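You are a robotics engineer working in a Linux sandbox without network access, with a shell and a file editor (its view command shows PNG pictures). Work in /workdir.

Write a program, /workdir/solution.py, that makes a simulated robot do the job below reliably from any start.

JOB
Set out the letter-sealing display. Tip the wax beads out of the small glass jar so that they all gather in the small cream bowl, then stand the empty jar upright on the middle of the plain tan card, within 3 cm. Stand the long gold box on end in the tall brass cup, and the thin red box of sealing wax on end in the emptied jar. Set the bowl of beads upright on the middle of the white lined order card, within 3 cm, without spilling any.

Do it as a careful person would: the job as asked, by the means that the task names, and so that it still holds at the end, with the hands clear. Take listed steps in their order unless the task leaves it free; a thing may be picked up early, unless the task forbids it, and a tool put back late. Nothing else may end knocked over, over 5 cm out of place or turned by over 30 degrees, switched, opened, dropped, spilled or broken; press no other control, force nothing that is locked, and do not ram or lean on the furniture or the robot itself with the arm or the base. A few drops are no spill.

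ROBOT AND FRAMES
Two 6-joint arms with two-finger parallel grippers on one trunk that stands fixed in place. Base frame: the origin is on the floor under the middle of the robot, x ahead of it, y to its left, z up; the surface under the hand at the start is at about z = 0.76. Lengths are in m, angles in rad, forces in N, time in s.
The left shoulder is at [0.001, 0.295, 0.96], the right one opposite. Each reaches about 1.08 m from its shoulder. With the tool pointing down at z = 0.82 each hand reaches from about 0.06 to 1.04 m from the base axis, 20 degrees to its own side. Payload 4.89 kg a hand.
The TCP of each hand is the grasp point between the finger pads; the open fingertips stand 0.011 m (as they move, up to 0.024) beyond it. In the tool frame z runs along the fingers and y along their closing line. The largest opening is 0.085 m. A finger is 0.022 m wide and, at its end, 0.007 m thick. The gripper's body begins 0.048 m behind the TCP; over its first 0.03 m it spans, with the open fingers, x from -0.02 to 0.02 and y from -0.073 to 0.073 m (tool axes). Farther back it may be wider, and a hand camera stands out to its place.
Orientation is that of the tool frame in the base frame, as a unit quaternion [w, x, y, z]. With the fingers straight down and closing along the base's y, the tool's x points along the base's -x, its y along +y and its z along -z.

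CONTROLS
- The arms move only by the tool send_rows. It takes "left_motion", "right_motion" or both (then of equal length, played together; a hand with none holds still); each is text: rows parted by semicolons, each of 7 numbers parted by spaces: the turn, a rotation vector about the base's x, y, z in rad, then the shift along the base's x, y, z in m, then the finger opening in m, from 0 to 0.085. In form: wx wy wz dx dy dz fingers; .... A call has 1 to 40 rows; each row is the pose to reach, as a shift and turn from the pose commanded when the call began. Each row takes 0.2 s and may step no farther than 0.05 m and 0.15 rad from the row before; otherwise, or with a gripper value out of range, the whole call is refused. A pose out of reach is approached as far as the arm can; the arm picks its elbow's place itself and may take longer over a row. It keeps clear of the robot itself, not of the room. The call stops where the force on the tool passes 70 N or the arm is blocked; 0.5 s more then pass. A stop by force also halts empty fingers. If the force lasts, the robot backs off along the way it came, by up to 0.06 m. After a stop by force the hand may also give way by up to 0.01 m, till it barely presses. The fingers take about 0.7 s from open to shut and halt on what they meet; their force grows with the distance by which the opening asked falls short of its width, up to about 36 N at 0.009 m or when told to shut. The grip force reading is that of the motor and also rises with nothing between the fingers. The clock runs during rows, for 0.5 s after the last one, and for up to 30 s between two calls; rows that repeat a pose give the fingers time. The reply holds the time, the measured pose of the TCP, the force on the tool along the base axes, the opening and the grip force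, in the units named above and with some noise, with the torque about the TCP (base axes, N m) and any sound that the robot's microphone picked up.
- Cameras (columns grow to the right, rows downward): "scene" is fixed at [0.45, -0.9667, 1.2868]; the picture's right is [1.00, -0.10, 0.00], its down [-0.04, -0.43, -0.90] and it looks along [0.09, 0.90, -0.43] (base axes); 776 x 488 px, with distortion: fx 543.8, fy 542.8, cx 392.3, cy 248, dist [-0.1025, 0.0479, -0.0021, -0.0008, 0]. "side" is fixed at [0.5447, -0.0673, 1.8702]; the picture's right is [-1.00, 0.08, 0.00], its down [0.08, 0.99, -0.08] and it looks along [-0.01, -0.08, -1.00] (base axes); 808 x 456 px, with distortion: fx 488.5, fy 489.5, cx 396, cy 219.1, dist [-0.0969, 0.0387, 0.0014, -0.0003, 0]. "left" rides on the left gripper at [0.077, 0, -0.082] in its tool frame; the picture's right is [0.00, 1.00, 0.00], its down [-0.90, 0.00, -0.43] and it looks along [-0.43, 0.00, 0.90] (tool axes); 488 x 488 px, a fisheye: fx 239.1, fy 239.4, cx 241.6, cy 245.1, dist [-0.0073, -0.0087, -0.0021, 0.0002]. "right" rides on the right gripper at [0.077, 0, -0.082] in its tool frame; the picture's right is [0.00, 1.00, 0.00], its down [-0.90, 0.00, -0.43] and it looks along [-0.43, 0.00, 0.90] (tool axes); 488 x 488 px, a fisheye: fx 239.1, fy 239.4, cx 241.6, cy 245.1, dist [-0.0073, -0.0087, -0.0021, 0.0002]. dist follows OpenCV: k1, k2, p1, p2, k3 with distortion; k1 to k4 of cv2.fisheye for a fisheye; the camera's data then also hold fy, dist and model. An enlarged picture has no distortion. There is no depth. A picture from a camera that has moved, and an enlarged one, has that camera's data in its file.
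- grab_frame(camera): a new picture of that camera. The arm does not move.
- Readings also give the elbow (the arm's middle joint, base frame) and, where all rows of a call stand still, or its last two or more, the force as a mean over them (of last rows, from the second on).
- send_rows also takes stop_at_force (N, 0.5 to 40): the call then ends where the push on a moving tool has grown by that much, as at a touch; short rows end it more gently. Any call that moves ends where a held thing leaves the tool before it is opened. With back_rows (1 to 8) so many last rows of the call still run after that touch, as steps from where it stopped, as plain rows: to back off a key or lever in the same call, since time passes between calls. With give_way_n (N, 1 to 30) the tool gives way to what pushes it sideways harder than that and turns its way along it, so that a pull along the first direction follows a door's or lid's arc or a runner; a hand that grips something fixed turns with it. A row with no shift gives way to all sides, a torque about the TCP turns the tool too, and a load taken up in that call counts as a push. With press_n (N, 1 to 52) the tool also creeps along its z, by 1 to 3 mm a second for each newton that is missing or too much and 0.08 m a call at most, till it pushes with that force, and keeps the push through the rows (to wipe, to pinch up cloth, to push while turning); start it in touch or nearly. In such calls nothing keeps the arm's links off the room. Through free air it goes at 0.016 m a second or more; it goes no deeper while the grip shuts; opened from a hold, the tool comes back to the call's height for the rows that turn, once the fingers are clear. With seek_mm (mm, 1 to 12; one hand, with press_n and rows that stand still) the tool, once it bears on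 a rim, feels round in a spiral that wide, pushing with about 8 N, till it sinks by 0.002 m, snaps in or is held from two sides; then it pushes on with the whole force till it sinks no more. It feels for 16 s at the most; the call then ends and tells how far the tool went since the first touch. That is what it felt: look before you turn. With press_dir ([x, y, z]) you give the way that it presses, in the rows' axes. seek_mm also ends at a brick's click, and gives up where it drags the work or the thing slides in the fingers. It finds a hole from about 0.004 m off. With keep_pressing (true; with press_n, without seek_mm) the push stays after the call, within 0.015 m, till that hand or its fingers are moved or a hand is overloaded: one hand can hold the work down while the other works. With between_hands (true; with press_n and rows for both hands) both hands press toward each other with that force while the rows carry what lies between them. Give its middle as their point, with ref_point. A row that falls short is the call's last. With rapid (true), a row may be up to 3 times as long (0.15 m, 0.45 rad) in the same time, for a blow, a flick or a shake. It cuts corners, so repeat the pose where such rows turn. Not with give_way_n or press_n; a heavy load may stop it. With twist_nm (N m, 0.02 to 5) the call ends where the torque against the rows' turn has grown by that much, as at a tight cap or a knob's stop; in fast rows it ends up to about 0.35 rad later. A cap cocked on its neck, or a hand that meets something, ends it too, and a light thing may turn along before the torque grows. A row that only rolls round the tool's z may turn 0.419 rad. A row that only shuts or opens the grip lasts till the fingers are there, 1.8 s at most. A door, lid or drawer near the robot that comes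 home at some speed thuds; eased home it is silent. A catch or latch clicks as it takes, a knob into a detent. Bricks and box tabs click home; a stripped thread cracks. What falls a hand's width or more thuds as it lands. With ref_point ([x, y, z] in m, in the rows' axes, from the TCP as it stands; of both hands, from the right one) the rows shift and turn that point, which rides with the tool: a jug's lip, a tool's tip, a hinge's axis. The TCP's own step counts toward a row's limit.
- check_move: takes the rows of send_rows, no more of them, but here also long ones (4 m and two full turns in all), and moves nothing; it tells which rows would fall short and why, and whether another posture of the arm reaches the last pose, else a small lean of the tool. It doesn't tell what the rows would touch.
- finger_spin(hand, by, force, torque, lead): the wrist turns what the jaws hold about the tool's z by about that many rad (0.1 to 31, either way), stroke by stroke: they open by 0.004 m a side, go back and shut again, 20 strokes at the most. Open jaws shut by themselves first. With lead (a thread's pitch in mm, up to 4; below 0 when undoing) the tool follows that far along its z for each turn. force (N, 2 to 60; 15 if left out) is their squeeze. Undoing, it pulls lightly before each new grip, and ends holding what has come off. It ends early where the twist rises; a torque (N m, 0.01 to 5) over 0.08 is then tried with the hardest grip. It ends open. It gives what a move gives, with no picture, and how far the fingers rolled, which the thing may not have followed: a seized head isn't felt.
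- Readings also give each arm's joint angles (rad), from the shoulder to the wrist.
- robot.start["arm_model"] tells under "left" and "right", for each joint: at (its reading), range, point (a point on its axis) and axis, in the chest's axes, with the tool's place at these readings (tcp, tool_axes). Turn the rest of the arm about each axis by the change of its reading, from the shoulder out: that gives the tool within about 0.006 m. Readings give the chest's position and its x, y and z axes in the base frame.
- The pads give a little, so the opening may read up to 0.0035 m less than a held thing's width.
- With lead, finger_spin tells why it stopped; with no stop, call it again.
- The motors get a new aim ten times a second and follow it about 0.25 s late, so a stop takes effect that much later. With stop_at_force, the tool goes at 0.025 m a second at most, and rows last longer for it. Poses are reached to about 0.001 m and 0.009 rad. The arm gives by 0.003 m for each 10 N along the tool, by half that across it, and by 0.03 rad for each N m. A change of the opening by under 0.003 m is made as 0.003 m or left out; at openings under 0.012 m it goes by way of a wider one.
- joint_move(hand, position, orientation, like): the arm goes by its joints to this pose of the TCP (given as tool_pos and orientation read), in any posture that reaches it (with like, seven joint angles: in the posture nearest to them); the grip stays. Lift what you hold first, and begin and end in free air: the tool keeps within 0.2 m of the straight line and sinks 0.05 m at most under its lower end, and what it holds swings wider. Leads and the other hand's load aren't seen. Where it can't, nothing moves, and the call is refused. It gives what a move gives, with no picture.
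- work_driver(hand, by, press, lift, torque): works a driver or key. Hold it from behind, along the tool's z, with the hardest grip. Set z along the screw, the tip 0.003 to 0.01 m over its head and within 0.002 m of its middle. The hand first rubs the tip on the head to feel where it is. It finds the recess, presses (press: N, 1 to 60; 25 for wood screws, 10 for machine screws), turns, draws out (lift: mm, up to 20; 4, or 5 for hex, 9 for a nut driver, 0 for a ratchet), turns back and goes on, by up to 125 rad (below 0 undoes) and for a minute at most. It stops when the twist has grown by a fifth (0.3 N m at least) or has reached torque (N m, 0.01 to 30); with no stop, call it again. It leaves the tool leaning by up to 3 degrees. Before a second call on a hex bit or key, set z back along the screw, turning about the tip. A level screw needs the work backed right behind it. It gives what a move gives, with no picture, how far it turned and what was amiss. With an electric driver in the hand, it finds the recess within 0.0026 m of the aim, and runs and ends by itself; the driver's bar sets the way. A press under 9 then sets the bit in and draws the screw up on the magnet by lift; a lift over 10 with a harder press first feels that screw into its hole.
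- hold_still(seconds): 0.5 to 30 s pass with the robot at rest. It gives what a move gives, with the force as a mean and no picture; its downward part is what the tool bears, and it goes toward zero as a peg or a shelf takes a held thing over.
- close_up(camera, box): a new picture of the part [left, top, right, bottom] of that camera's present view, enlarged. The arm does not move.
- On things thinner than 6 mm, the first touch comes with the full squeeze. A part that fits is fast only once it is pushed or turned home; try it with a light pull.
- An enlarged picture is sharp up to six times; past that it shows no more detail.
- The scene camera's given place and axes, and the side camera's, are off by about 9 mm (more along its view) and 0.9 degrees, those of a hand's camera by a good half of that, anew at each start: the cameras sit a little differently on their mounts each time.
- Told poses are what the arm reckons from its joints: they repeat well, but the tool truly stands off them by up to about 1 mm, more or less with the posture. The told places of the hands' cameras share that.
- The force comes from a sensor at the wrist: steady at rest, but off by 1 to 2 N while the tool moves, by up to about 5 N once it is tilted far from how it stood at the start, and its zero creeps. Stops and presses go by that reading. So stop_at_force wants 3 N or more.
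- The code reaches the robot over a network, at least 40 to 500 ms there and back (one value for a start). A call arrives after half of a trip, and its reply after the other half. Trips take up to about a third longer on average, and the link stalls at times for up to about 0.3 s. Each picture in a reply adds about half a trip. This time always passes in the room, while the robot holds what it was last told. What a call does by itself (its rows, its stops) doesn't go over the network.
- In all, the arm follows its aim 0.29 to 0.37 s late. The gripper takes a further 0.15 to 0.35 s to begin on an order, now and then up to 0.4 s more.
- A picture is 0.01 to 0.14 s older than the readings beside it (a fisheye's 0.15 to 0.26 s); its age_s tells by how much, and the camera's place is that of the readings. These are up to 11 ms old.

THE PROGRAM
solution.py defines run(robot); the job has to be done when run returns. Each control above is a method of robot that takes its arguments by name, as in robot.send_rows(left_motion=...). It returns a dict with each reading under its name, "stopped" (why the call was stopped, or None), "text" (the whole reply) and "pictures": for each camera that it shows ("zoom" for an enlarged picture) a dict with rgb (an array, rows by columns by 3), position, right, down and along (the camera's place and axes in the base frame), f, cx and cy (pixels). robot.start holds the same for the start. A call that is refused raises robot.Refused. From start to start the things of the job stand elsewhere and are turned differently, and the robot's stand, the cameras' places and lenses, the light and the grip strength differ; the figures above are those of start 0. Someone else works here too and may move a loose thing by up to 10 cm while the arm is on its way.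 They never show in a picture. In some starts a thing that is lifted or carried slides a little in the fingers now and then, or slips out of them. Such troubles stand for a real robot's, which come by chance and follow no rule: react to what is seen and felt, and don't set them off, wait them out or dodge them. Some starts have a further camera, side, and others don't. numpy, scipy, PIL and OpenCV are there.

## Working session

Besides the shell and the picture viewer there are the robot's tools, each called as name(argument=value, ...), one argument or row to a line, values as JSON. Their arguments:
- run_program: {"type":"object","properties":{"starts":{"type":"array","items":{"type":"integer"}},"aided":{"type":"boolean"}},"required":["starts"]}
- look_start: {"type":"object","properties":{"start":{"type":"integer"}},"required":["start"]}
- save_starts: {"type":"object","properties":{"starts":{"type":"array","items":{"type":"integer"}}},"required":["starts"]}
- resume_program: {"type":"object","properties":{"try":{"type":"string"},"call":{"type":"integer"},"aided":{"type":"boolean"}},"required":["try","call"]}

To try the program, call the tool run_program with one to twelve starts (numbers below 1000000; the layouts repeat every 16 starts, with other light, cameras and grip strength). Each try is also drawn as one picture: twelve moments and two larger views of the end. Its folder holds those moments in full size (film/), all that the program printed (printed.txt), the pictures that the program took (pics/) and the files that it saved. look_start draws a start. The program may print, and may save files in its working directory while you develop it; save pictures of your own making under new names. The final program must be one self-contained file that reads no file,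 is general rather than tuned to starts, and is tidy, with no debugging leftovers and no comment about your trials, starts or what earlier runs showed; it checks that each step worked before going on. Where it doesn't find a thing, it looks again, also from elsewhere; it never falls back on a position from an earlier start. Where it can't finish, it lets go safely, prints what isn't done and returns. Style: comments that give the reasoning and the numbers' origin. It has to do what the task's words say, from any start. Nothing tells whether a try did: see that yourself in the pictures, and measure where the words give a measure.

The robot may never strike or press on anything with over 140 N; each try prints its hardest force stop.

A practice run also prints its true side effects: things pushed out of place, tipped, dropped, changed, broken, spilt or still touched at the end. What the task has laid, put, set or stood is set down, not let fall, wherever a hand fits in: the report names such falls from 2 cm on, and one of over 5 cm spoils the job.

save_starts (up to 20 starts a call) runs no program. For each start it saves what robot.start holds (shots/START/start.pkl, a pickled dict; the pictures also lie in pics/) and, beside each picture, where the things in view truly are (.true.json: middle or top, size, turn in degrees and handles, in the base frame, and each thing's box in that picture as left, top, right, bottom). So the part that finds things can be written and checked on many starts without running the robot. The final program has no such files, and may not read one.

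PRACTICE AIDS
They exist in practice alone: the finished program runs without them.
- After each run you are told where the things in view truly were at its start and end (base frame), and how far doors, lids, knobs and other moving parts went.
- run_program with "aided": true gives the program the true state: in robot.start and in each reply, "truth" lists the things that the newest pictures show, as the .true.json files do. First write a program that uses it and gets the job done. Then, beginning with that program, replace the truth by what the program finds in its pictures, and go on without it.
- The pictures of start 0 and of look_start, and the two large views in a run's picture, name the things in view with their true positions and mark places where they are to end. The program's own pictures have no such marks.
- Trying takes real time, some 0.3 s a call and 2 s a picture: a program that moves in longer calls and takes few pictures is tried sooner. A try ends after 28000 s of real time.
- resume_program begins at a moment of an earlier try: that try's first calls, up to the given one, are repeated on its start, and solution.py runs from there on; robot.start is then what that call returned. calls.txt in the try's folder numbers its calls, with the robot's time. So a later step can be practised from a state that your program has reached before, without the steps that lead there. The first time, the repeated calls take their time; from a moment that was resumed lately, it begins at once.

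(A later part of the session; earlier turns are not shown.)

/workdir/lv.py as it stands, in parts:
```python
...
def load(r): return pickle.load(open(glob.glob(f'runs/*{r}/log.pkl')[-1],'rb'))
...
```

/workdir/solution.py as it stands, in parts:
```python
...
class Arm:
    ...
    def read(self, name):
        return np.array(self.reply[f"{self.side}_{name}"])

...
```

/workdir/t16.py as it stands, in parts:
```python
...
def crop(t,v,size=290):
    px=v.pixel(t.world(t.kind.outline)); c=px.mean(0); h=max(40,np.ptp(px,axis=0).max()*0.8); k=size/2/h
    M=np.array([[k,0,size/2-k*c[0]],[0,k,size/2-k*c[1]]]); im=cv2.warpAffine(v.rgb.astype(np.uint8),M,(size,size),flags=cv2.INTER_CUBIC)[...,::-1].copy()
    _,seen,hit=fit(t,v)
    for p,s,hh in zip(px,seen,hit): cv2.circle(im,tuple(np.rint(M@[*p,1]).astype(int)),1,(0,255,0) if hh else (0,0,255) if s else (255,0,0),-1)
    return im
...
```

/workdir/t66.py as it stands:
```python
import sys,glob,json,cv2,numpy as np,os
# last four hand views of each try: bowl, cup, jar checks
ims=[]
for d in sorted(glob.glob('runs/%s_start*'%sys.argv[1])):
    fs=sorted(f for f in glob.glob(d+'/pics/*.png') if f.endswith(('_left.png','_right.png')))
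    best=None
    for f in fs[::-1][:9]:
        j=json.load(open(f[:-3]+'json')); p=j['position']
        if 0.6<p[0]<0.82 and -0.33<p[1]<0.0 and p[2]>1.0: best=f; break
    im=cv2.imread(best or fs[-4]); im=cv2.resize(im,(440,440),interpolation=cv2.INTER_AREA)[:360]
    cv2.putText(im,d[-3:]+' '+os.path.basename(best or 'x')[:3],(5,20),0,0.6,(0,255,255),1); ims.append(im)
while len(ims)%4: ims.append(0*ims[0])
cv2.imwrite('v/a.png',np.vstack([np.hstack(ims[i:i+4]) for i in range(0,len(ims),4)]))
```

View /workdir/v/b.png

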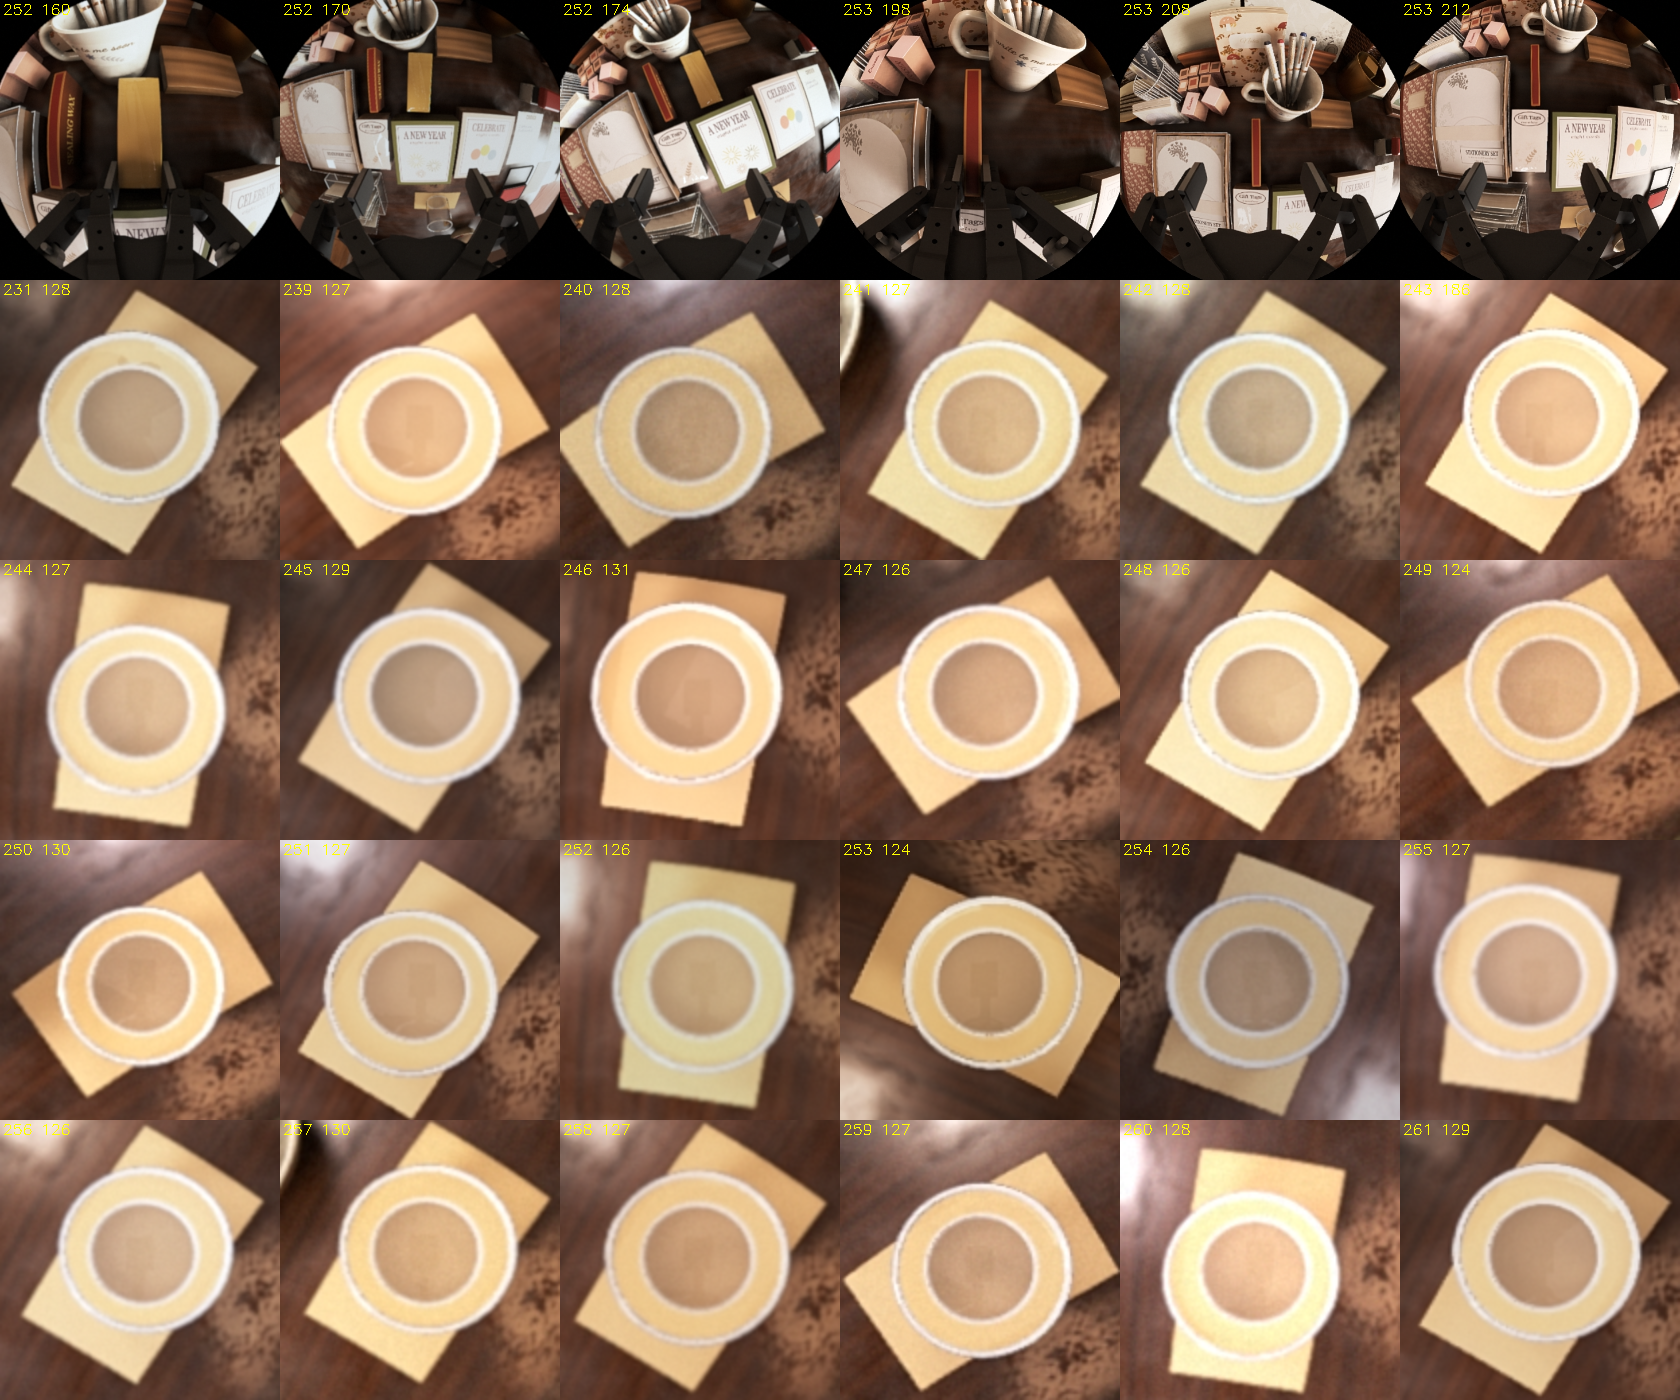

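run_program(
  starts=[70006,123463,200008,314153,400010,555563,600012,777773,800014,888895,900000,999985],
)

```text
start 70006: the program ran to its end; ended at 495 s after 228 calls; force stops 0; side effects: none; picture: runs/038_start70006/film.png
truly, at the start (base frame, m): wax bead jar middle [0.382, -0.141, 0.802], turned -137.0 degrees; small bowl middle [0.321, 0.156, 0.784], turned 63.0 degrees; kraft card middle [0.5, 0.18, 0.76], turned -93.0 degrees; gold sticker box middle [0.816, 0.125, 0.775], turned -169.0 degrees; brass cup top [0.974, 0.073, 0.764], turned -90.0 degrees; sealing wax box middle [0.812, 0.272, 0.783], turned -90.0 degrees; bead jar top [0.382, -0.141, 0.764], turned -137.0 degrees; order card middle [0.7, -0.055, 0.76], turned -88.0 degrees; sticker pack middle [0.582, 0.382, 0.825], turned -90.0 degrees; sticker pack middle [0.609, 0.384, 0.822], turned -90.0 degrees; sticker pack middle [0.538, 0.405, 0.821], turned -90.0 degrees; sticker pack middle [0.524, 0.4, 0.819], turned -90.0 degrees; sticker pack middle [0.566, 0.398, 0.817], turned -90.0 degrees; sticker pack middle [0.595, 0.395, 0.819], turned -90.0 degrees; sticker pack middle [0.496, 0.395, 0.817], turned -90.0 degrees; sticker pack middle [0.552, 0.413, 0.817], turned -90.0 degrees
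truly, at the end (base frame, m): wax bead jar middle [0.499, 0.183, 0.803], turned 114.0 degrees; small bowl middle [0.7, -0.054, 0.785], turned 27.0 degrees; kraft card middle [0.5, 0.18, 0.76], turned -93.0 degrees; gold sticker box middle [0.981, 0.075, 0.814], turned -78.0 degrees; brass cup top [0.974, 0.073, 0.764], turned -90.0 degrees; sealing wax box middle [0.501, 0.179, 0.819], turned -162.0 degrees; bead jar top [0.499, 0.183, 0.765], turned 114.0 degrees; order card middle [0.7, -0.055, 0.76], turned -88.0 degrees; sticker pack middle [0.496, 0.395, 0.817], turned -90.0 degrees; sticker pack middle [0.524, 0.4, 0.819], turned -90.0 degrees; sticker pack middle [0.538, 0.405, 0.821], turned -90.0 degrees; wrapping cloth middle [0.339, -0.431, 0.76], its own corners [[0.183, -0.272, 0.761], [0.181, -0.575, 0.761], [0.485, -0.583, 0.761], [0.487, -0.281, 0.761]], 100% lying open; sticker pack middle [0.552, 0.413, 0.817], turned -90.0 degrees; sticker pack middle [0.566, 0.398, 0.817], turned -90.0 degrees; sticker pack middle [0.582, 0.382, 0.825], turned -90.0 degrees; sticker pack middle [0.595, 0.395, 0.819], turned -90.0 degrees
truly, parts that move: postal scale tare button slides from 0 (shut) to 2 (open) mm: -0 at the start, -0 to -0 on the way, -0 at the end; stamp frame slides from 0 (shut) to 14 (open) mm: -0 at the start, -0 to -0 on the way, -0 at the end; second small drawer slides from 0 (shut) to 50 (open) mm: 0 at the start, 0 to 0 on the way, 0 at the end

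start 123463: the program ran to its end; ended at 493 s after 239 calls; force stops 0; side effects: none; picture: runs/038_start123463/film.png
truly, at the start (base frame, m): wax bead jar middle [0.284, -0.266, 0.802], turned -153.0 degrees; small bowl middle [0.363, 0.016, 0.784], turned -97.0 degrees; kraft card middle [0.5, 0.08, 0.76], turned -93.0 degrees; gold sticker box middle [0.817, 0.133, 0.775], turned -92.0 degrees; brass cup top [0.974, -0.027, 0.764], turned -90.0 degrees; sealing wax box middle [0.812, 0.172, 0.783], turned -90.0 degrees; bead jar top [0.284, -0.266, 0.764], turned -153.0 degrees; order card middle [0.7, -0.155, 0.76], turned -88.0 degrees; sticker pack middle [0.582, 0.282, 0.825], turned -90.0 degrees; sticker pack middle [0.524, 0.3, 0.819], turned -90.0 degrees; sticker pack middle [0.538, 0.305, 0.821], turned -90.0 degrees; sticker pack middle [0.496, 0.295, 0.817], turned -90.0 degrees; sticker pack middle [0.566, 0.298, 0.817], turned -90.0 degrees; sticker pack middle [0.552, 0.313, 0.817], turned -90.0 degrees; sticker pack middle [0.609, 0.284, 0.822], turned -90.0 degrees; sticker pack middle [0.595, 0.295, 0.819], turned -90.0 degrees
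truly, at the end (base frame, m): wax bead jar middle [0.499, 0.082, 0.803], turned 147.0 degrees; small bowl middle [0.701, -0.154, 0.785], turned -135.0 degrees; kraft card middle [0.5, 0.08, 0.76], turned -93.0 degrees; gold sticker box middle [0.98, -0.026, 0.814], turned 90.0 degrees; brass cup top [0.974, -0.027, 0.764], turned -90.0 degrees; sealing wax box middle [0.5, 0.081, 0.819], turned 174.0 degrees; bead jar top [0.499, 0.082, 0.765], turned 147.0 degrees; order card middle [0.7, -0.155, 0.76], turned -88.0 degrees; wrapping cloth middle [0.339, -0.531, 0.76], its own corners [[0.183, -0.372, 0.761], [0.181, -0.675, 0.761], [0.485, -0.683, 0.761], [0.487, -0.381, 0.761]], 100% lying open; postal scale tare button middle [0.529, -0.605, 0.779], slid to -0.0 (shut 0.0, open 0.002); sticker pack middle [0.496, 0.295, 0.817], turned -90.0 degrees; sticker pack middle [0.524, 0.3, 0.819], turned -90.0 degrees; sticker pack middle [0.538, 0.305, 0.821], turned -90.0 degrees; sticker pack middle [0.552, 0.313, 0.817], turned -90.0 degrees
truly, parts that move: stamp frame slides from 0 (shut) to 14 (open) mm: -0 at the start, -0 to -0 on the way, -0 at the end; postal scale tare button slides from 0 (shut) to 2 (open) mm: -0 at the start, -0 to -0 on the way, -0 at the end

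start 200008: the program ran to its end; ended at 516 s after 283 calls; force stops 0; side effects: none; picture: runs/038_start200008/film.png
truly, at the start (base frame, m): wax bead jar middle [0.342, -0.199, 0.802], turned 172.0 degrees; small bowl middle [0.321, 0.051, 0.784], turned 69.0 degrees; kraft card middle [0.5, 0.08, 0.76], turned -93.0 degrees; gold sticker box middle [0.817, 0.133, 0.775], turned -92.0 degrees; brass cup top [0.974, -0.027, 0.764], turned -90.0 degrees; sealing wax box middle [0.812, 0.172, 0.783], turned -90.0 degrees; bead jar top [0.342, -0.199, 0.764], turned 172.0 degrees; order card middle [0.7, -0.155, 0.76], turned -88.0 degrees; backing card middle [0.54, -0.31, 0.761], turned -92.0 degrees; ink pad middle [0.54, -0.18, 0.768], turned -90.0 degrees; small print middle [0.694, -0.32, 0.761], its own corners [[0.625, -0.278, 0.76], [0.628, -0.367, 0.76], [0.763, -0.363, 0.76], [0.76, -0.273, 0.76]], 100% lying open; sticker pack middle [0.582, 0.282, 0.825], turned -90.0 degrees; sticker pack middle [0.609, 0.284, 0.822], turned -90.0 degrees; sticker pack middle [0.538, 0.305, 0.821], turned -90.0 degrees; sticker pack middle [0.524, 0.3, 0.819], turned -90.0 degrees; sticker pack middle [0.496, 0.295, 0.817], turned -90.0 degrees
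truly, at the end (base frame, m): wax bead jar middle [0.5, 0.082, 0.803], turned 53.0 degrees; small bowl middle [0.701, -0.155, 0.785], turned 20.0 degrees; kraft card middle [0.5, 0.08, 0.76], turned -93.0 degrees; gold sticker box middle [0.977, -0.023, 0.814], turned 138.0 degrees; brass cup top [0.974, -0.027, 0.764], turned -90.0 degrees; sealing wax box middle [0.502, 0.083, 0.819], turned 162.0 degrees; bead jar top [0.5, 0.082, 0.765], turned 53.0 degrees; order card middle [0.7, -0.155, 0.76], turned -88.0 degrees; wrapping cloth middle [0.339, -0.531, 0.76], its own corners [[0.183, -0.372, 0.761], [0.181, -0.675, 0.761], [0.485, -0.683, 0.761], [0.487, -0.381, 0.761]], 100% lying open; postal scale tare button middle [0.529, -0.605, 0.779], slid to -0.0 (shut 0.0, open 0.002); sticker pack middle [0.496, 0.295, 0.817], turned -90.0 degrees; sticker pack middle [0.524, 0.3, 0.819], turned -90.0 degrees; sticker pack middle [0.538, 0.305, 0.821], turned -90.0 degrees; sticker pack middle [0.552, 0.313, 0.817], turned -90.0 degrees
truly, parts that move: stamp frame slides from 0 (shut) to 14 (open) mm: -0 at the start, -0 to -0 on the way, -0 at the end; postal scale tare button slides from 0 (shut) to 2 (open) mm: -0 at the start, -0 to -0 on the way, -0 at the end
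Mishap: the right arm stopped: stopped in row 7 (right hand): the held thing left the tool; the commanded pose is now the measured one

start 314153: the program ran to its end; ended at 469 s after 238 calls; force stops 0; side effects: none; picture: runs/038_start314153/film.png
truly, at the start (base frame, m): wax bead jar middle [0.392, -0.202, 0.802], turned -23.0 degrees; small bowl middle [0.421, -0.02, 0.784], turned -84.0 degrees; kraft card middle [0.55, 0.08, 0.76], turned -93.0 degrees; gold sticker box middle [0.867, 0.133, 0.775], turned -92.0 degrees; brass cup top [1.024, -0.027, 0.764], turned -90.0 degrees; sealing wax box middle [0.862, 0.172, 0.783], turned -90.0 degrees; bead jar top [0.392, -0.202, 0.764], turned -23.0 degrees; order card middle [0.75, -0.155, 0.76], turned -88.0 degrees; sticker pack middle [0.546, 0.295, 0.817], turned -90.0 degrees; sticker pack middle [0.574, 0.3, 0.819], turned -90.0 degrees; sticker pack middle [0.588, 0.305, 0.821], turned -90.0 degrees; sticker pack middle [0.632, 0.282, 0.825], turned -90.0 degrees; sticker pack middle [0.616, 0.298, 0.817], turned -90.0 degrees; sticker pack middle [0.602, 0.313, 0.817], turned -90.0 degrees; sticker pack middle [0.645, 0.295, 0.819], turned -90.0 degrees; sticker pack middle [0.659, 0.284, 0.822], turned -90.0 degrees
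truly, at the end (base frame, m): wax bead jar middle [0.549, 0.084, 0.803], turned -10.0 degrees; small bowl middle [0.749, -0.155, 0.785], turned -118.0 degrees; kraft card middle [0.55, 0.08, 0.76], turned -93.0 degrees; gold sticker box middle [1.028, -0.028, 0.814], turned 102.0 degrees; brass cup top [1.024, -0.027, 0.764], turned -90.0 degrees; sealing wax box middle [0.549, 0.081, 0.819], turned -162.0 degrees; bead jar top [0.549, 0.084, 0.765], turned -10.0 degrees; order card middle [0.75, -0.155, 0.76], turned -88.0 degrees; wrapping cloth middle [0.389, -0.531, 0.76], its own corners [[0.233, -0.372, 0.761], [0.231, -0.675, 0.761], [0.535, -0.683, 0.761], [0.537, -0.381, 0.761]], 100% lying open; postal scale tare button middle [0.579, -0.605, 0.779], slid to -0.0 (shut 0.0, open 0.002); sticker pack middle [0.546, 0.295, 0.817], turned -90.0 degrees
truly, parts that move: stamp frame slides from 0 (shut) to 14 (open) mm: -0 at the start, -0 to -0 on the way, -0 at the end; postal scale tare button slides from 0 (shut) to 2 (open) mm: -0 at the start, -0 to -0 on the way, -0 at the end

start 400010: the program ran to its end; ended at 451 s after 222 calls; force stops 0; side effects: none; picture: runs/038_start400010/film.png
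truly, at the start (base frame, m): wax bead jar middle [0.308, -0.352, 0.802], turned -57.0 degrees; small bowl middle [0.456, -0.149, 0.784], turned -84.0 degrees; kraft card middle [0.55, -0.02, 0.76], turned -93.0 degrees; gold sticker box middle [0.866, -0.015, 0.775], turned -2.0 degrees; brass cup top [1.024, -0.127, 0.764], turned -90.0 degrees; sealing wax box middle [0.862, 0.072, 0.783], turned -90.0 degrees; bead jar top [0.308, -0.352, 0.764], turned -57.0 degrees; order card middle [0.75, -0.255, 0.76], turned -88.0 degrees; sticker pack middle [0.546, 0.195, 0.817], turned -90.0 degrees; sticker pack middle [0.574, 0.2, 0.819], turned -90.0 degrees; sticker pack middle [0.588, 0.205, 0.821], turned -90.0 degrees; sticker pack middle [0.632, 0.182, 0.825], turned -90.0 degrees; sticker pack middle [0.616, 0.198, 0.817], turned -90.0 degrees; sticker pack middle [0.602, 0.213, 0.817], turned -90.0 degrees; backing card middle [0.59, -0.41, 0.761], turned -92.0 degrees; sticker pack middle [0.645, 0.195, 0.819], turned -90.0 degrees
truly, at the end (base frame, m): wax bead jar middle [0.549, -0.018, 0.803], turned -57.0 degrees; small bowl middle [0.749, -0.255, 0.785], turned -108.0 degrees; kraft card middle [0.55, -0.02, 0.76], turned -93.0 degrees; gold sticker box middle [1.031, -0.131, 0.814], turned 78.0 degrees; brass cup top [1.024, -0.127, 0.764], turned -90.0 degrees; sealing wax box middle [0.55, -0.02, 0.819], turned -150.0 degrees; bead jar top [0.549, -0.018, 0.765], turned -57.0 degrees; order card middle [0.75, -0.255, 0.76], turned -88.0 degrees; wrapping cloth middle [0.389, -0.631, 0.76], its own corners [[0.233, -0.472, 0.761], [0.231, -0.775, 0.761], [0.535, -0.783, 0.761], [0.537, -0.481, 0.761]], 100% lying open
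truly, parts that move: postal scale tare button slides from 0 (shut) to 2 (open) mm: -0 at the start, -0 to -0 on the way, -0 at the end; wrapping drawer slides from 0 (shut) to 300 (open) mm: 0 at the start, 0 to 0 on the way, 0 at the end; stamp frame slides from 0 (shut) to 14 (open) mm: -0 at the start, -0 to -0 on the way, -0 at the end; top pink notebook cover turns from 0 (shut) to 180 (open) degrees: -0 at the start, -0 to -0 on the way, -0 at the end; tape drawer slides from 0 (shut) to 300 (open) mm: 0 at the start, 0 to 0 on the way, 0 at the end

start 555563: the program ran to its end; ended at 452 s after 227 calls; force stops 0; side effects: none; picture: runs/038_start555563/film.png
truly, at the start (base frame, m): wax bead jar middle [0.387, -0.345, 0.802], turned 152.0 degrees; small bowl middle [0.344, -0.031, 0.784], turned 66.0 degrees; kraft card middle [0.5, 0.03, 0.76], turned -93.0 degrees; gold sticker box middle [0.81, -0.04, 0.775], turned 176.0 degrees; brass cup top [0.974, -0.077, 0.764], turned -90.0 degrees; sealing wax box middle [0.812, 0.122, 0.783], turned -90.0 degrees; bead jar top [0.387, -0.345, 0.764], turned 152.0 degrees; order card middle [0.7, -0.205, 0.76], turned -88.0 degrees; ink pad middle [0.54, -0.23, 0.768], turned -90.0 degrees; sticker pack middle [0.496, 0.245, 0.817], turned -90.0 degrees; sticker pack middle [0.524, 0.25, 0.819], turned -90.0 degrees; sticker pack middle [0.582, 0.232, 0.825], turned -90.0 degrees; sticker pack middle [0.538, 0.255, 0.821], turned -90.0 degrees; backing card middle [0.54, -0.36, 0.761], turned -92.0 degrees; sticker pack middle [0.566, 0.248, 0.817], turned -90.0 degrees; sticker pack middle [0.609, 0.234, 0.822], turned -90.0 degrees
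truly, at the end (base frame, m): wax bead jar middle [0.499, 0.029, 0.803], turned 157.0 degrees; small bowl middle [0.699, -0.205, 0.785], turned 31.0 degrees; kraft card middle [0.5, 0.03, 0.76], turned -93.0 degrees; gold sticker box middle [0.982, -0.079, 0.814], turned 66.0 degrees; brass cup top [0.974, -0.077, 0.764], turned -90.0 degrees; sealing wax box middle [0.499, 0.027, 0.819], turned 162.0 degrees; bead jar top [0.499, 0.029, 0.765], turned 157.0 degrees; order card middle [0.7, -0.205, 0.76], turned -88.0 degrees; wrapping cloth middle [0.339, -0.581, 0.76], its own corners [[0.183, -0.422, 0.761], [0.181, -0.725, 0.761], [0.485, -0.733, 0.761], [0.487, -0.431, 0.761]], 100% lying open
truly, parts that move: stamp frame slides from 0 (shut) to 14 (open) mm: -0 at the start, -0 to -0 on the way, -0 at the end; postal scale tare button slides from 0 (shut) to 2 (open) mm: -0 at the start, -0 to -0 on the way, -0 at the end; top pink notebook cover turns from 0 (shut) to 180 (open) degrees: -0 at the start, -0 to -0 on the way, -0 at the end

start 600012: the program ran to its end; ended at 450 s after 244 calls; force stops 0; side effects: none; picture: runs/038_start600012/film.png
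truly, at the start (base frame, m): wax bead jar middle [0.277, -0.183, 0.802], turned 46.0 degrees; small bowl middle [0.291, -0.044, 0.784], turned 16.0 degrees; kraft card middle [0.5, 0.08, 0.76], turned -93.0 degrees; gold sticker box middle [0.817, 0.133, 0.775], turned -92.0 degrees; brass cup top [0.974, -0.027, 0.764], turned -90.0 degrees; sealing wax box middle [0.812, 0.172, 0.783], turned -90.0 degrees; bead jar top [0.277, -0.183, 0.764], turned 46.0 degrees; order card middle [0.7, -0.155, 0.76], turned -88.0 degrees; sticker pack middle [0.582, 0.282, 0.825], turned -90.0 degrees; sticker pack middle [0.524, 0.3, 0.819], turned -90.0 degrees; sticker pack middle [0.538, 0.305, 0.821], turned -90.0 degrees; sticker pack middle [0.496, 0.295, 0.817], turned -90.0 degrees; sticker pack middle [0.609, 0.284, 0.822], turned -90.0 degrees; sticker pack middle [0.566, 0.298, 0.817], turned -90.0 degrees; sticker pack middle [0.595, 0.295, 0.819], turned -90.0 degrees; sticker pack middle [0.552, 0.313, 0.817], turned -90.0 degrees
truly, at the end (base frame, m): wax bead jar middle [0.5, 0.081, 0.803], turned -15.0 degrees; small bowl middle [0.7, -0.154, 0.785], turned -33.0 degrees; kraft card middle [0.5, 0.08, 0.76], turned -93.0 degrees; gold sticker box middle [0.979, -0.027, 0.814], turned 90.0 degrees; brass cup top [0.974, -0.027, 0.764], turned -90.0 degrees; sealing wax box middle [0.499, 0.079, 0.819], turned 162.0 degrees; bead jar top [0.5, 0.081, 0.765], turned -15.0 degrees; order card middle [0.7, -0.155, 0.76], turned -88.0 degrees; wrapping cloth middle [0.339, -0.531, 0.76], its own corners [[0.183, -0.372, 0.761], [0.181, -0.675, 0.761], [0.485, -0.683, 0.761], [0.487, -0.381, 0.761]], 100% lying open; postal scale tare button middle [0.529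, -0.605, 0.779], slid to -0.0 (shut 0.0, open 0.002); sticker pack middle [0.496, 0.295, 0.817], turned -90.0 degrees; sticker pack middle [0.524, 0.3, 0.819], turned -90.0 degrees; sticker pack middle [0.538, 0.305, 0.821], turned -90.0 degrees; sticker pack middle [0.552, 0.313, 0.817], turned -90.0 degrees
truly, parts that move: stamp frame slides from 0 (shut) to 14 (open) mm: -0 at the start, -0 to -0 on the way, -0 at the end; postal scale tare button slides from 0 (shut) to 2 (open) mm: -0 at the start, -0 to -0 on the way, -0 at the end

start 777773: the program ran to its end; ended at 467 s after 239 calls; force stops 0; side effects: none; picture: runs/038_start777773/film.png
truly, at the start (base frame, m): wax bead jar middle [0.266, -0.093, 0.802], turned 160.0 degrees; small bowl middle [0.38, -0.084, 0.784], turned -2.0 degrees; kraft card middle [0.5, 0.08, 0.76], turned -93.0 degrees; gold sticker box middle [0.817, 0.133, 0.775], turned -92.0 degrees; brass cup top [0.974, -0.027, 0.764], turned -90.0 degrees; sealing wax box middle [0.812, 0.172, 0.783], turned -90.0 degrees; bead jar top [0.266, -0.093, 0.764], turned 160.0 degrees; order card middle [0.7, -0.155, 0.76], turned -88.0 degrees; ink pad middle [0.54, -0.18, 0.768], turned -90.0 degrees; backing card middle [0.54, -0.31, 0.761], turned -92.0 degrees; sticker pack middle [0.496, 0.295, 0.817], turned -90.0 degrees; sticker pack middle [0.524, 0.3, 0.819], turned -90.0 degrees; sticker pack middle [0.582, 0.282, 0.825], turned -90.0 degrees; sticker pack middle [0.538, 0.305, 0.821], turned -90.0 degrees; small print middle [0.694, -0.32, 0.761], its own corners [[0.625, -0.278, 0.76], [0.628, -0.367, 0.76], [0.763, -0.363, 0.76], [0.76, -0.273, 0.76]], 100% lying open; sticker pack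 middle [0.566, 0.298, 0.817], turned -90.0 degrees
truly, at the end (base frame, m): wax bead jar middle [0.503, 0.082, 0.803], turned 172.0 degrees; small bowl middle [0.699, -0.155, 0.785], turned -28.0 degrees; kraft card middle [0.5, 0.08, 0.76], turned -93.0 degrees; gold sticker box middle [0.98, -0.027, 0.814], turned 90.0 degrees; brass cup top [0.974, -0.027, 0.764], turned -90.0 degrees; sealing wax box middle [0.503, 0.081, 0.819], turned -162.0 degrees; bead jar top [0.503, 0.082, 0.765], turned 172.0 degrees; order card middle [0.7, -0.155, 0.76], turned -88.0 degrees; wrapping cloth middle [0.339, -0.531, 0.76], its own corners [[0.183, -0.372, 0.761], [0.181, -0.675, 0.761], [0.485, -0.683, 0.761], [0.487, -0.381, 0.761]], 100% lying open; postal scale tare button middle [0.529, -0.605, 0.779], slid to -0.0 (shut 0.0, open 0.002); sticker pack middle [0.496, 0.295, 0.817], turned -90.0 degrees; sticker pack middle [0.524, 0.3, 0.819], turned -90.0 degrees; sticker pack middle [0.538, 0.305, 0.821], turned -90.0 degrees; sticker pack middle [0.552, 0.313, 0.817], turned -90.0 degrees
truly, parts that move: stamp frame slides from 0 (shut) to 14 (open) mm: -0 at the start, -0 to -0 on the way, -0 at the end; postal scale tare button slides from 0 (shut) to 2 (open) mm: -0 at the start, -0 to -0 on the way, -0 at the end

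start 800014: the program ran to its end; ended at 445 s after 245 calls; force stops 0; side effects: none; picture: runs/038_start800014/film.png
truly, at the start (base frame, m): wax bead jar middle [0.468, -0.075, 0.802], turned 6.0 degrees; small bowl middle [0.341, -0.002, 0.784], turned -25.0 degrees; kraft card middle [0.55, 0.13, 0.76], turned -93.0 degrees; gold sticker box middle [0.859, 0.02, 0.775], turned -179.0 degrees; brass cup top [0.951, -0.032, 0.764], turned 179.0 degrees; sealing wax box middle [0.862, 0.222, 0.783], turned -90.0 degrees; bead jar top [0.468, -0.075, 0.764], turned 6.0 degrees; order card middle [0.75, -0.105, 0.76], turned -88.0 degrees; sticker pack middle [0.546, 0.345, 0.817], turned -90.0 degrees; sticker pack middle [0.574, 0.35, 0.819], turned -90.0 degrees; sticker pack middle [0.588, 0.355, 0.821], turned -90.0 degrees; sticker pack middle [0.632, 0.332, 0.825], turned -90.0 degrees; sticker pack middle [0.616, 0.348, 0.817], turned -90.0 degrees; sticker pack middle [0.602, 0.363, 0.817], turned -90.0 degrees; sticker pack middle [0.659, 0.334, 0.822], turned -90.0 degrees; sticker pack middle [0.645, 0.345, 0.819], turned -90.0 degrees
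truly, at the end (base frame, m): wax bead jar middle [0.55, 0.13, 0.803], turned 114.0 degrees; small bowl middle [0.749, -0.104, 0.785], turned -60.0 degrees; kraft card middle [0.55, 0.13, 0.76], turned -93.0 degrees; gold sticker box middle [0.954, -0.033, 0.814], turned 102.0 degrees; brass cup top [0.951, -0.032, 0.764], turned 179.0 degrees; sealing wax box middle [0.55, 0.13, 0.819], turned -162.0 degrees; bead jar top [0.55, 0.13, 0.765], turned 114.0 degrees; order card middle [0.75, -0.105, 0.76], turned -88.0 degrees; wrapping cloth middle [0.389, -0.481, 0.76], its own corners [[0.233, -0.322, 0.761], [0.231, -0.625, 0.761], [0.535, -0.633, 0.761], [0.537, -0.331, 0.761]], 100% lying open; sticker pack middle [0.546, 0.345, 0.817], turned -90.0 degrees; sticker pack middle [0.574, 0.35, 0.819], turned -90.0 degrees; postal scale tare button middle [0.579, -0.555, 0.779], slid to -0.0 (shut 0.0, open 0.002); sticker pack middle [0.588, 0.355, 0.821], turned -90.0 degrees; sticker pack middle [0.602, 0.363, 0.817], turned -90.0 degrees
truly, parts that move: postal scale tare button slides from 0 (shut) to 2 (open) mm: -0 at the start, -0 to -0 on the way, -0 at the end; stamp frame slides from 0 (shut) to 14 (open) mm: -0 at the start, -0 to -0 on the way, -0 at the end
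Mishap: the left arm stopped: stopped in row 14 (left hand): the force on the tool changed by as much as was asked; the commanded pose now lies on the row's line, as far along as the tool got

start 888895: the program ran to its end; ended at 446 s after 227 calls; force stops 0; side effects: none; picture: runs/038_start888895/film.png
truly, at the start (base frame, m): wax bead jar middle [0.402, -0.22, 0.802], turned 37.0 degrees; small bowl middle [0.294, 0.041, 0.784], turned -77.0 degrees; kraft card middle [0.5, 0.13, 0.76], turned -93.0 degrees; gold sticker box middle [0.817, 0.183, 0.775], turned -92.0 degrees; brass cup top [0.974, 0.023, 0.764], turned -90.0 degrees; sealing wax box middle [0.804, 0.065, 0.783], turned -4.0 degrees; bead jar top [0.402, -0.22, 0.764], turned 37.0 degrees; order card middle [0.7, -0.105, 0.76], turned -88.0 degrees; sticker pack middle [0.582, 0.332, 0.825], turned -90.0 degrees; backing card middle [0.54, -0.26, 0.761], turned -92.0 degrees; sticker pack middle [0.524, 0.35, 0.819], turned -90.0 degrees; sticker pack middle [0.496, 0.345, 0.817], turned -90.0 degrees; sticker pack middle [0.609, 0.334, 0.822], turned -90.0 degrees; sticker pack middle [0.538, 0.355, 0.821], turned -90.0 degrees; sticker pack middle [0.566, 0.348, 0.817], turned -90.0 degrees; sticker pack middle [0.595, 0.345, 0.819], turned -90.0 degrees
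truly, at the end (base frame, m): wax bead jar middle [0.501, 0.13, 0.803], turned 13.0 degrees; small bowl middle [0.701, -0.105, 0.785], turned -129.0 degrees; kraft card middle [0.5, 0.13, 0.76], turned -93.0 degrees; gold sticker box middle [0.978, 0.027, 0.814], turned 137.0 degrees; brass cup top [0.974, 0.023, 0.764], turned -90.0 degrees; sealing wax box middle [0.502, 0.129, 0.819], turned -6.0 degrees; bead jar top [0.501, 0.13, 0.765], turned 13.0 degrees; order card middle [0.7, -0.105, 0.76], turned -88.0 degrees; wrapping cloth middle [0.339, -0.481, 0.76], its own corners [[0.183, -0.322, 0.761], [0.181, -0.625, 0.761], [0.485, -0.633, 0.761], [0.487, -0.331, 0.761]], 100% lying open; sticker pack middle [0.496, 0.345, 0.817], turned -90.0 degrees; sticker pack middle [0.524, 0.35, 0.819], turned -90.0 degrees; sticker pack middle [0.538, 0.355, 0.821], turned -90.0 degrees; sticker pack middle [0.552, 0.363, 0.817], turned -90.0 degrees; sticker pack middle [0.566, 0.348, 0.817], turned -90.0 degrees; sticker pack middle [0.582, 0.332, 0.825], turned -90.0 degrees; sticker pack middle [0.595, 0.345, 0.819], turned -90.0 degrees
truly, parts that move: stamp frame slides from 0 (shut) to 14 (open) mm: -0 at the start, -0 to -0 on the way, -0 at the end; postal scale tare button slides from 0 (shut) to 2 (open) mm: -0 at the start, -0 to -0 on the way, -0 at the end

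start 900000: the program ran to its end; ended at 532 s after 262 calls; force stops 0; side effects: none; picture: runs/038_start900000/film.png
truly, at the start (base frame, m): wax bead jar middle [0.408, -0.303, 0.802], turned 60.0 degrees; small bowl middle [0.336, -0.167, 0.784], turned 78.0 degrees; kraft card middle [0.55, 0.03, 0.76], turned -93.0 degrees; gold sticker box middle [0.867, 0.083, 0.775], turned -92.0 degrees; brass cup top [1.024, -0.077, 0.764], turned -90.0 degrees; sealing wax box middle [0.887, -0.027, 0.783], turned 8.0 degrees; bead jar top [0.408, -0.303, 0.764], turned 60.0 degrees; order card middle [0.75, -0.205, 0.76], turned -88.0 degrees; sticker pack middle [0.546, 0.245, 0.817], turned -90.0 degrees; sticker pack middle [0.632, 0.232, 0.825], turned -90.0 degrees; sticker pack middle [0.574, 0.25, 0.819], turned -90.0 degrees; sticker pack middle [0.588, 0.255, 0.821], turned -90.0 degrees; sticker pack middle [0.616, 0.248, 0.817], turned -90.0 degrees; sticker pack middle [0.602, 0.263, 0.817], turned -90.0 degrees; sticker pack middle [0.659, 0.234, 0.822], turned -90.0 degrees; sticker pack middle [0.645, 0.245, 0.819], turned -90.0 degrees
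truly, at the end (base frame, m): wax bead jar middle [0.55, 0.032, 0.803], turned 71.0 degrees; small bowl middle [0.749, -0.204, 0.785], turned 30.0 degrees; kraft card middle [0.55, 0.03, 0.76], turned -93.0 degrees; gold sticker box middle [1.03, -0.076, 0.814], turned 101.0 degrees; brass cup top [1.024, -0.077, 0.764], turned -90.0 degrees; sealing wax box middle [0.55, 0.03, 0.819], turned 30.0 degrees; bead jar top [0.55, 0.032, 0.765], turned 71.0 degrees; order card middle [0.75, -0.205, 0.76], turned -88.0 degrees; wrapping cloth middle [0.389, -0.581, 0.76], its own corners [[0.233, -0.422, 0.761], [0.231, -0.725, 0.761], [0.535, -0.733, 0.761], [0.537, -0.431, 0.761]], 100% lying open
truly, parts that move: wrapping drawer slides from 0 (shut) to 300 (open) mm: 0 at the start, 0 to 0 on the way, 0 at the end; stamp frame slides from 0 (shut) to 14 (open) mm: -0 at the start, -0 to -0 on the way, -0 at the end; postal scale tare button slides from 0 (shut) to 2 (open) mm: -0 at the start, -0 to -0 on the way, -0 at the end

start 999985: the program ran to its end; ended at 548 s after 244 calls; force stops 0; side effects: none; picture: runs/038_start999985/film.png
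truly, at the start (base frame, m): wax bead jar middle [0.372, -0.21, 0.802], turned 50.0 degrees; small bowl middle [0.371, 0.079, 0.784], turned 125.0 degrees; kraft card middle [0.5, 0.08, 0.76], turned -93.0 degrees; gold sticker box middle [0.817, 0.133, 0.775], turned -92.0 degrees; brass cup top [0.974, -0.027, 0.764], turned -90.0 degrees; sealing wax box middle [0.812, 0.172, 0.783], turned -90.0 degrees; bead jar top [0.372, -0.21, 0.764], turned 50.0 degrees; order card middle [0.7, -0.155, 0.76], turned -88.0 degrees; sticker pack middle [0.582, 0.282, 0.825], turned -90.0 degrees; sticker pack middle [0.538, 0.305, 0.821], turned -90.0 degrees; sticker pack middle [0.524, 0.3, 0.819], turned -90.0 degrees; sticker pack middle [0.496, 0.295, 0.817], turned -90.0 degrees; sticker pack middle [0.566, 0.298, 0.817], turned -90.0 degrees; sticker pack middle [0.552, 0.313, 0.817], turned -90.0 degrees; sticker pack middle [0.609, 0.284, 0.822], turned -90.0 degrees; sticker pack middle [0.595, 0.295, 0.819], turned -90.0 degrees
truly, at the end (base frame, m): wax bead jar middle [0.499, 0.08, 0.803], turned 37.0 degrees; small bowl middle [0.702, -0.156, 0.785], turned 99.0 degrees; kraft card middle [0.5, 0.08, 0.76], turned -93.0 degrees; gold sticker box middle [0.981, -0.028, 0.814], turned 89.0 degrees; brass cup top [0.974, -0.027, 0.764], turned -90.0 degrees; sealing wax box middle [0.5, 0.08, 0.819], turned 162.0 degrees; bead jar top [0.499, 0.08, 0.765], turned 37.0 degrees; order card middle [0.7, -0.155, 0.76], turned -88.0 degrees; wrapping cloth middle [0.339, -0.531, 0.76], its own corners [[0.183, -0.372, 0.761], [0.181, -0.675, 0.761], [0.485, -0.683, 0.761], [0.487, -0.381, 0.761]], 100% lying open; postal scale tare button middle [0.529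, -0.605, 0.779], slid to -0.0 (shut 0.0, open 0.002); sticker pack middle [0.496, 0.295, 0.817], turned -90.0 degrees; sticker pack middle [0.524, 0.3, 0.819], turned -90.0 degrees; sticker pack middle [0.538, 0.305, 0.821], turned -90.0 degrees; sticker pack middle [0.552, 0.313, 0.817], turned -90.0 degrees
truly, parts that move: stamp frame slides from 0 (shut) to 14 (open) mm: -0 at the start, -0 to -0 on the way, -0 at the end; postal scale tare button slides from 0 (shut) to 2 (open) mm: -0 at the start, -0 to -0 on the way, -0 at the end
```

```bash
cd /workdir && cmp solution.py bak/final14.py && echo same; grep -nE "^(import|from) " solution.py; grep -nEi "open\(|pickle|truth|DBG|note\(|print\(" solution.py; echo ---; grep -nEi "(#|\"\"\").*\b(trial|trials|runs?|starts?|earlier|practice|layout)\b" solution.py
```

```text
same
11:from collections import Counter
12:from copy import copy
13:from itertools import combinations, product
15:import numpy as np
16:import cv2
17:from scipy.linalg import block_diag
18:from scipy.optimize import least_squares
19:from scipy.spatial.transform import Rotation
1739:            print("Mishap:", trouble)
1758:        print("Not done:", ", ".join(left + [f"finding the {name}" for name in sorted(job.lost)]) or "the last check")
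---
166:    """Square cells on the table; rows run along x, columns along y."""
528:# A freedom is a shift and a turn, of the size by which a fit may well be off at its start.
672:    # Many tries start where all views show that colour and climb by ever smaller random steps; the best go on.
840:        """Joint angles (elbow up, wrist as at the start) and the links as balls; None out of reach."""
1270:        """Look down on a place with the hand that gets there best, from elsewhere than in earlier views."""
1619:        # At 45 degrees nothing runs out yet, and the camera looks straight down on the bowl.
```

```bash
cd /workdir; cmp solution.py bak/final14.py && echo same; python t66.py 038; cp v/a.png v/beads038.png; python - <<'E'
import glob
for s in (200008,800014,900000):
    d='runs/038_start%d/'%s
    print(s,open(d+'printed.txt').read().strip()[:200])
    print(' '.join(f.split('/')[-1][:-4].replace('_right','r').replace('_left','l').replace('_zoom','z') for f in sorted(glob.glob(d+'pics/*.png'))[21:]))
E
```

```text
same
200008 Mishap: the right arm stopped: stopped in row 7 (right hand): the held thing left the tool; the commanded pose is now the measured one
072l 077l 080l 085l 088l 092l 095l 099l 107l 111l 114l 125l 129l 132l 143l 149r 152r 157r 158z 161r 162z 165r 166z 170r 171z 174r 175z 185r 190r 193r 197r 198z 207r 211r 216r 220r 226l 230l 236r 239r 244r 245z 248r 249z 252r 253z 256r 257z 260r 261z 271r 276r 279r 283r 286r 289r 293r 296r 299r 308r 313r 317r 321r
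800014 Mishap: the left arm stopped: stopped in row 14 (left hand): the force on the tool changed by as much as was asked; the commanded pose now lies on the row's line, as far along as the tool got
072l 078r 082r 087r 090r 094r 097r 105r 109r 112r 123r 129l 132l 143l 147l 150l 157l 160l 165l 166z 169l 170z 173l 174z 178l 179z 189l 195r 198r 202r 203z 207r 208z 211r 212z 215r 216z 219r 220z 230r 235r 238r 242r 245r 248r 252r 255r 258r 268r 272r 276r 280r
900000 
074l 079l 084l 088l 093l 098l 102l 108r 112r 116r 120r 123r 127r 134r 138r 141r 144r 155r 160r 163r 167r 168z 172r 173z 176r 177z 180r 181z 185r 186z 196r 201r 204r 208r 209z 213r 214z 217r 218z 221r 222z 225r 226z 230r 231z 241r 245r 248r 253r 256r 259r 262r 265r 269r 272r 275r 278r 288r 292r 296r 301r
```

View /workdir/v/beads038.png

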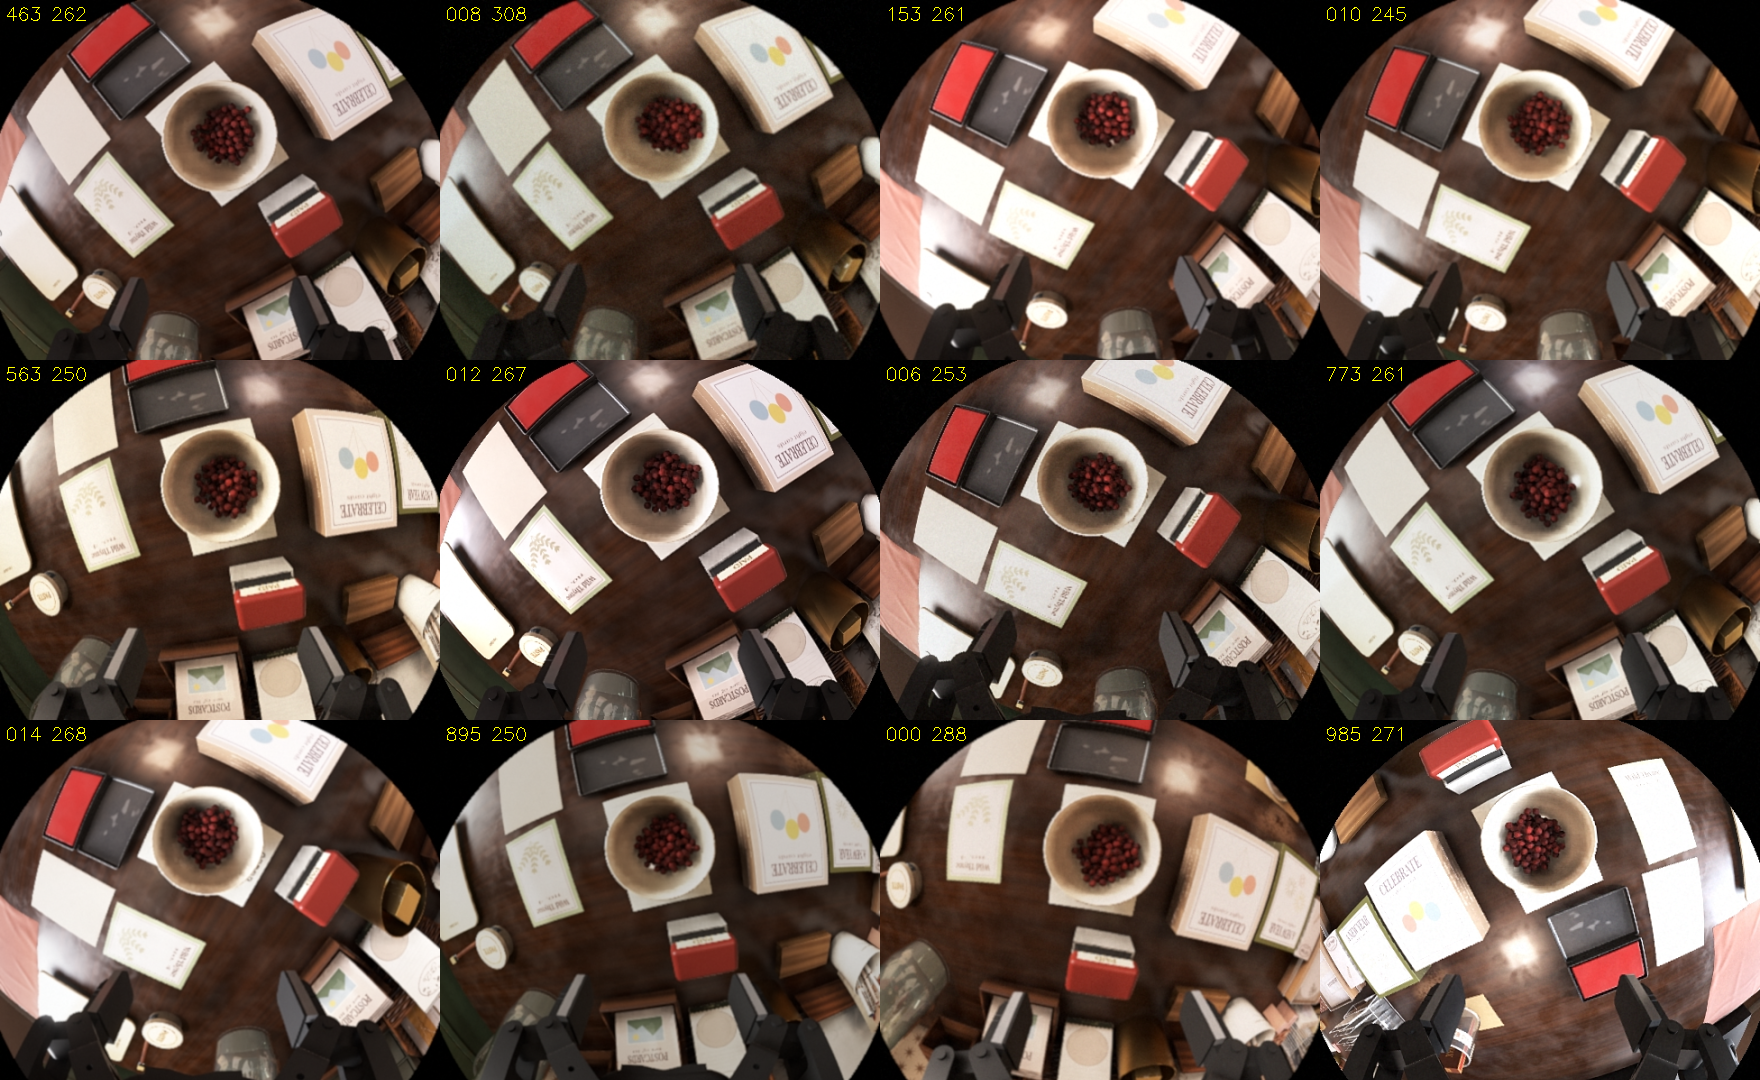

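```bash
cd /workdir && python - <<'E'
import cv2,numpy as np,glob,json
def tile(f,t,crop=None):
    im=cv2.imread(f)
    if crop: im=im[crop[0]:crop[1],crop[2]:crop[3]]
    im=cv2.resize(im,(290,290)); cv2.putText(im,t,(2,14),0,.5,(0,255,255),1); return im
pick=[(200008,197),(200008,207),(800014,129),(800014,132),(800014,143),(800014,147),(800014,150),(800014,160),(800014,165),(900000,248),(900000,256),(900000,265)]
ims=[tile(glob.glob('runs/038_start%d/pics/%03d_*.png'%(s,n))[0],'%d %d'%(s,n)) for s,n in pick]
for d in sorted(glob.glob('runs/038_*')):
    fs=[f for f in sorted(glob.glob(d+'/pics/*.png')) if 'zoom' not in f][22:]
    end=json.load(open(fs[-1][:-3]+'json'))['position']
    c=[f for f in fs if (lambda p: np.hypot(p['position'][0]-end[0],p['position'][1]-end[1])<.02 and p['position'][2]>1.0 and p['along'][2]<-.85)(json.load(open(f[:-3]+'json')))]
    p=json.load(open(c[0][:-3]+'json')); R=np.array([p['right'],p['down'],p['along']]); v=R@[0,0,-1]
    th=np.arccos(v[2]); u=(np.array([p['cx'],p['cy']])+p['f']*th*v[:2]/max(np.hypot(*v[:2]),1e-9)).astype(int)
    ims.append(tile(c[0],d.split('start')[1]+' '+c[0].split('/')[-1][:3],(max(u[1]-70,0),max(u[1]-70,0)+140,u[0]-70,u[0]+70)))
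cv2.imwrite('v/b.png',np.vstack([np.hstack(ims[i:i+6]) for i in range(0,len(ims),6)]))
E
```

```text
(no output)
```

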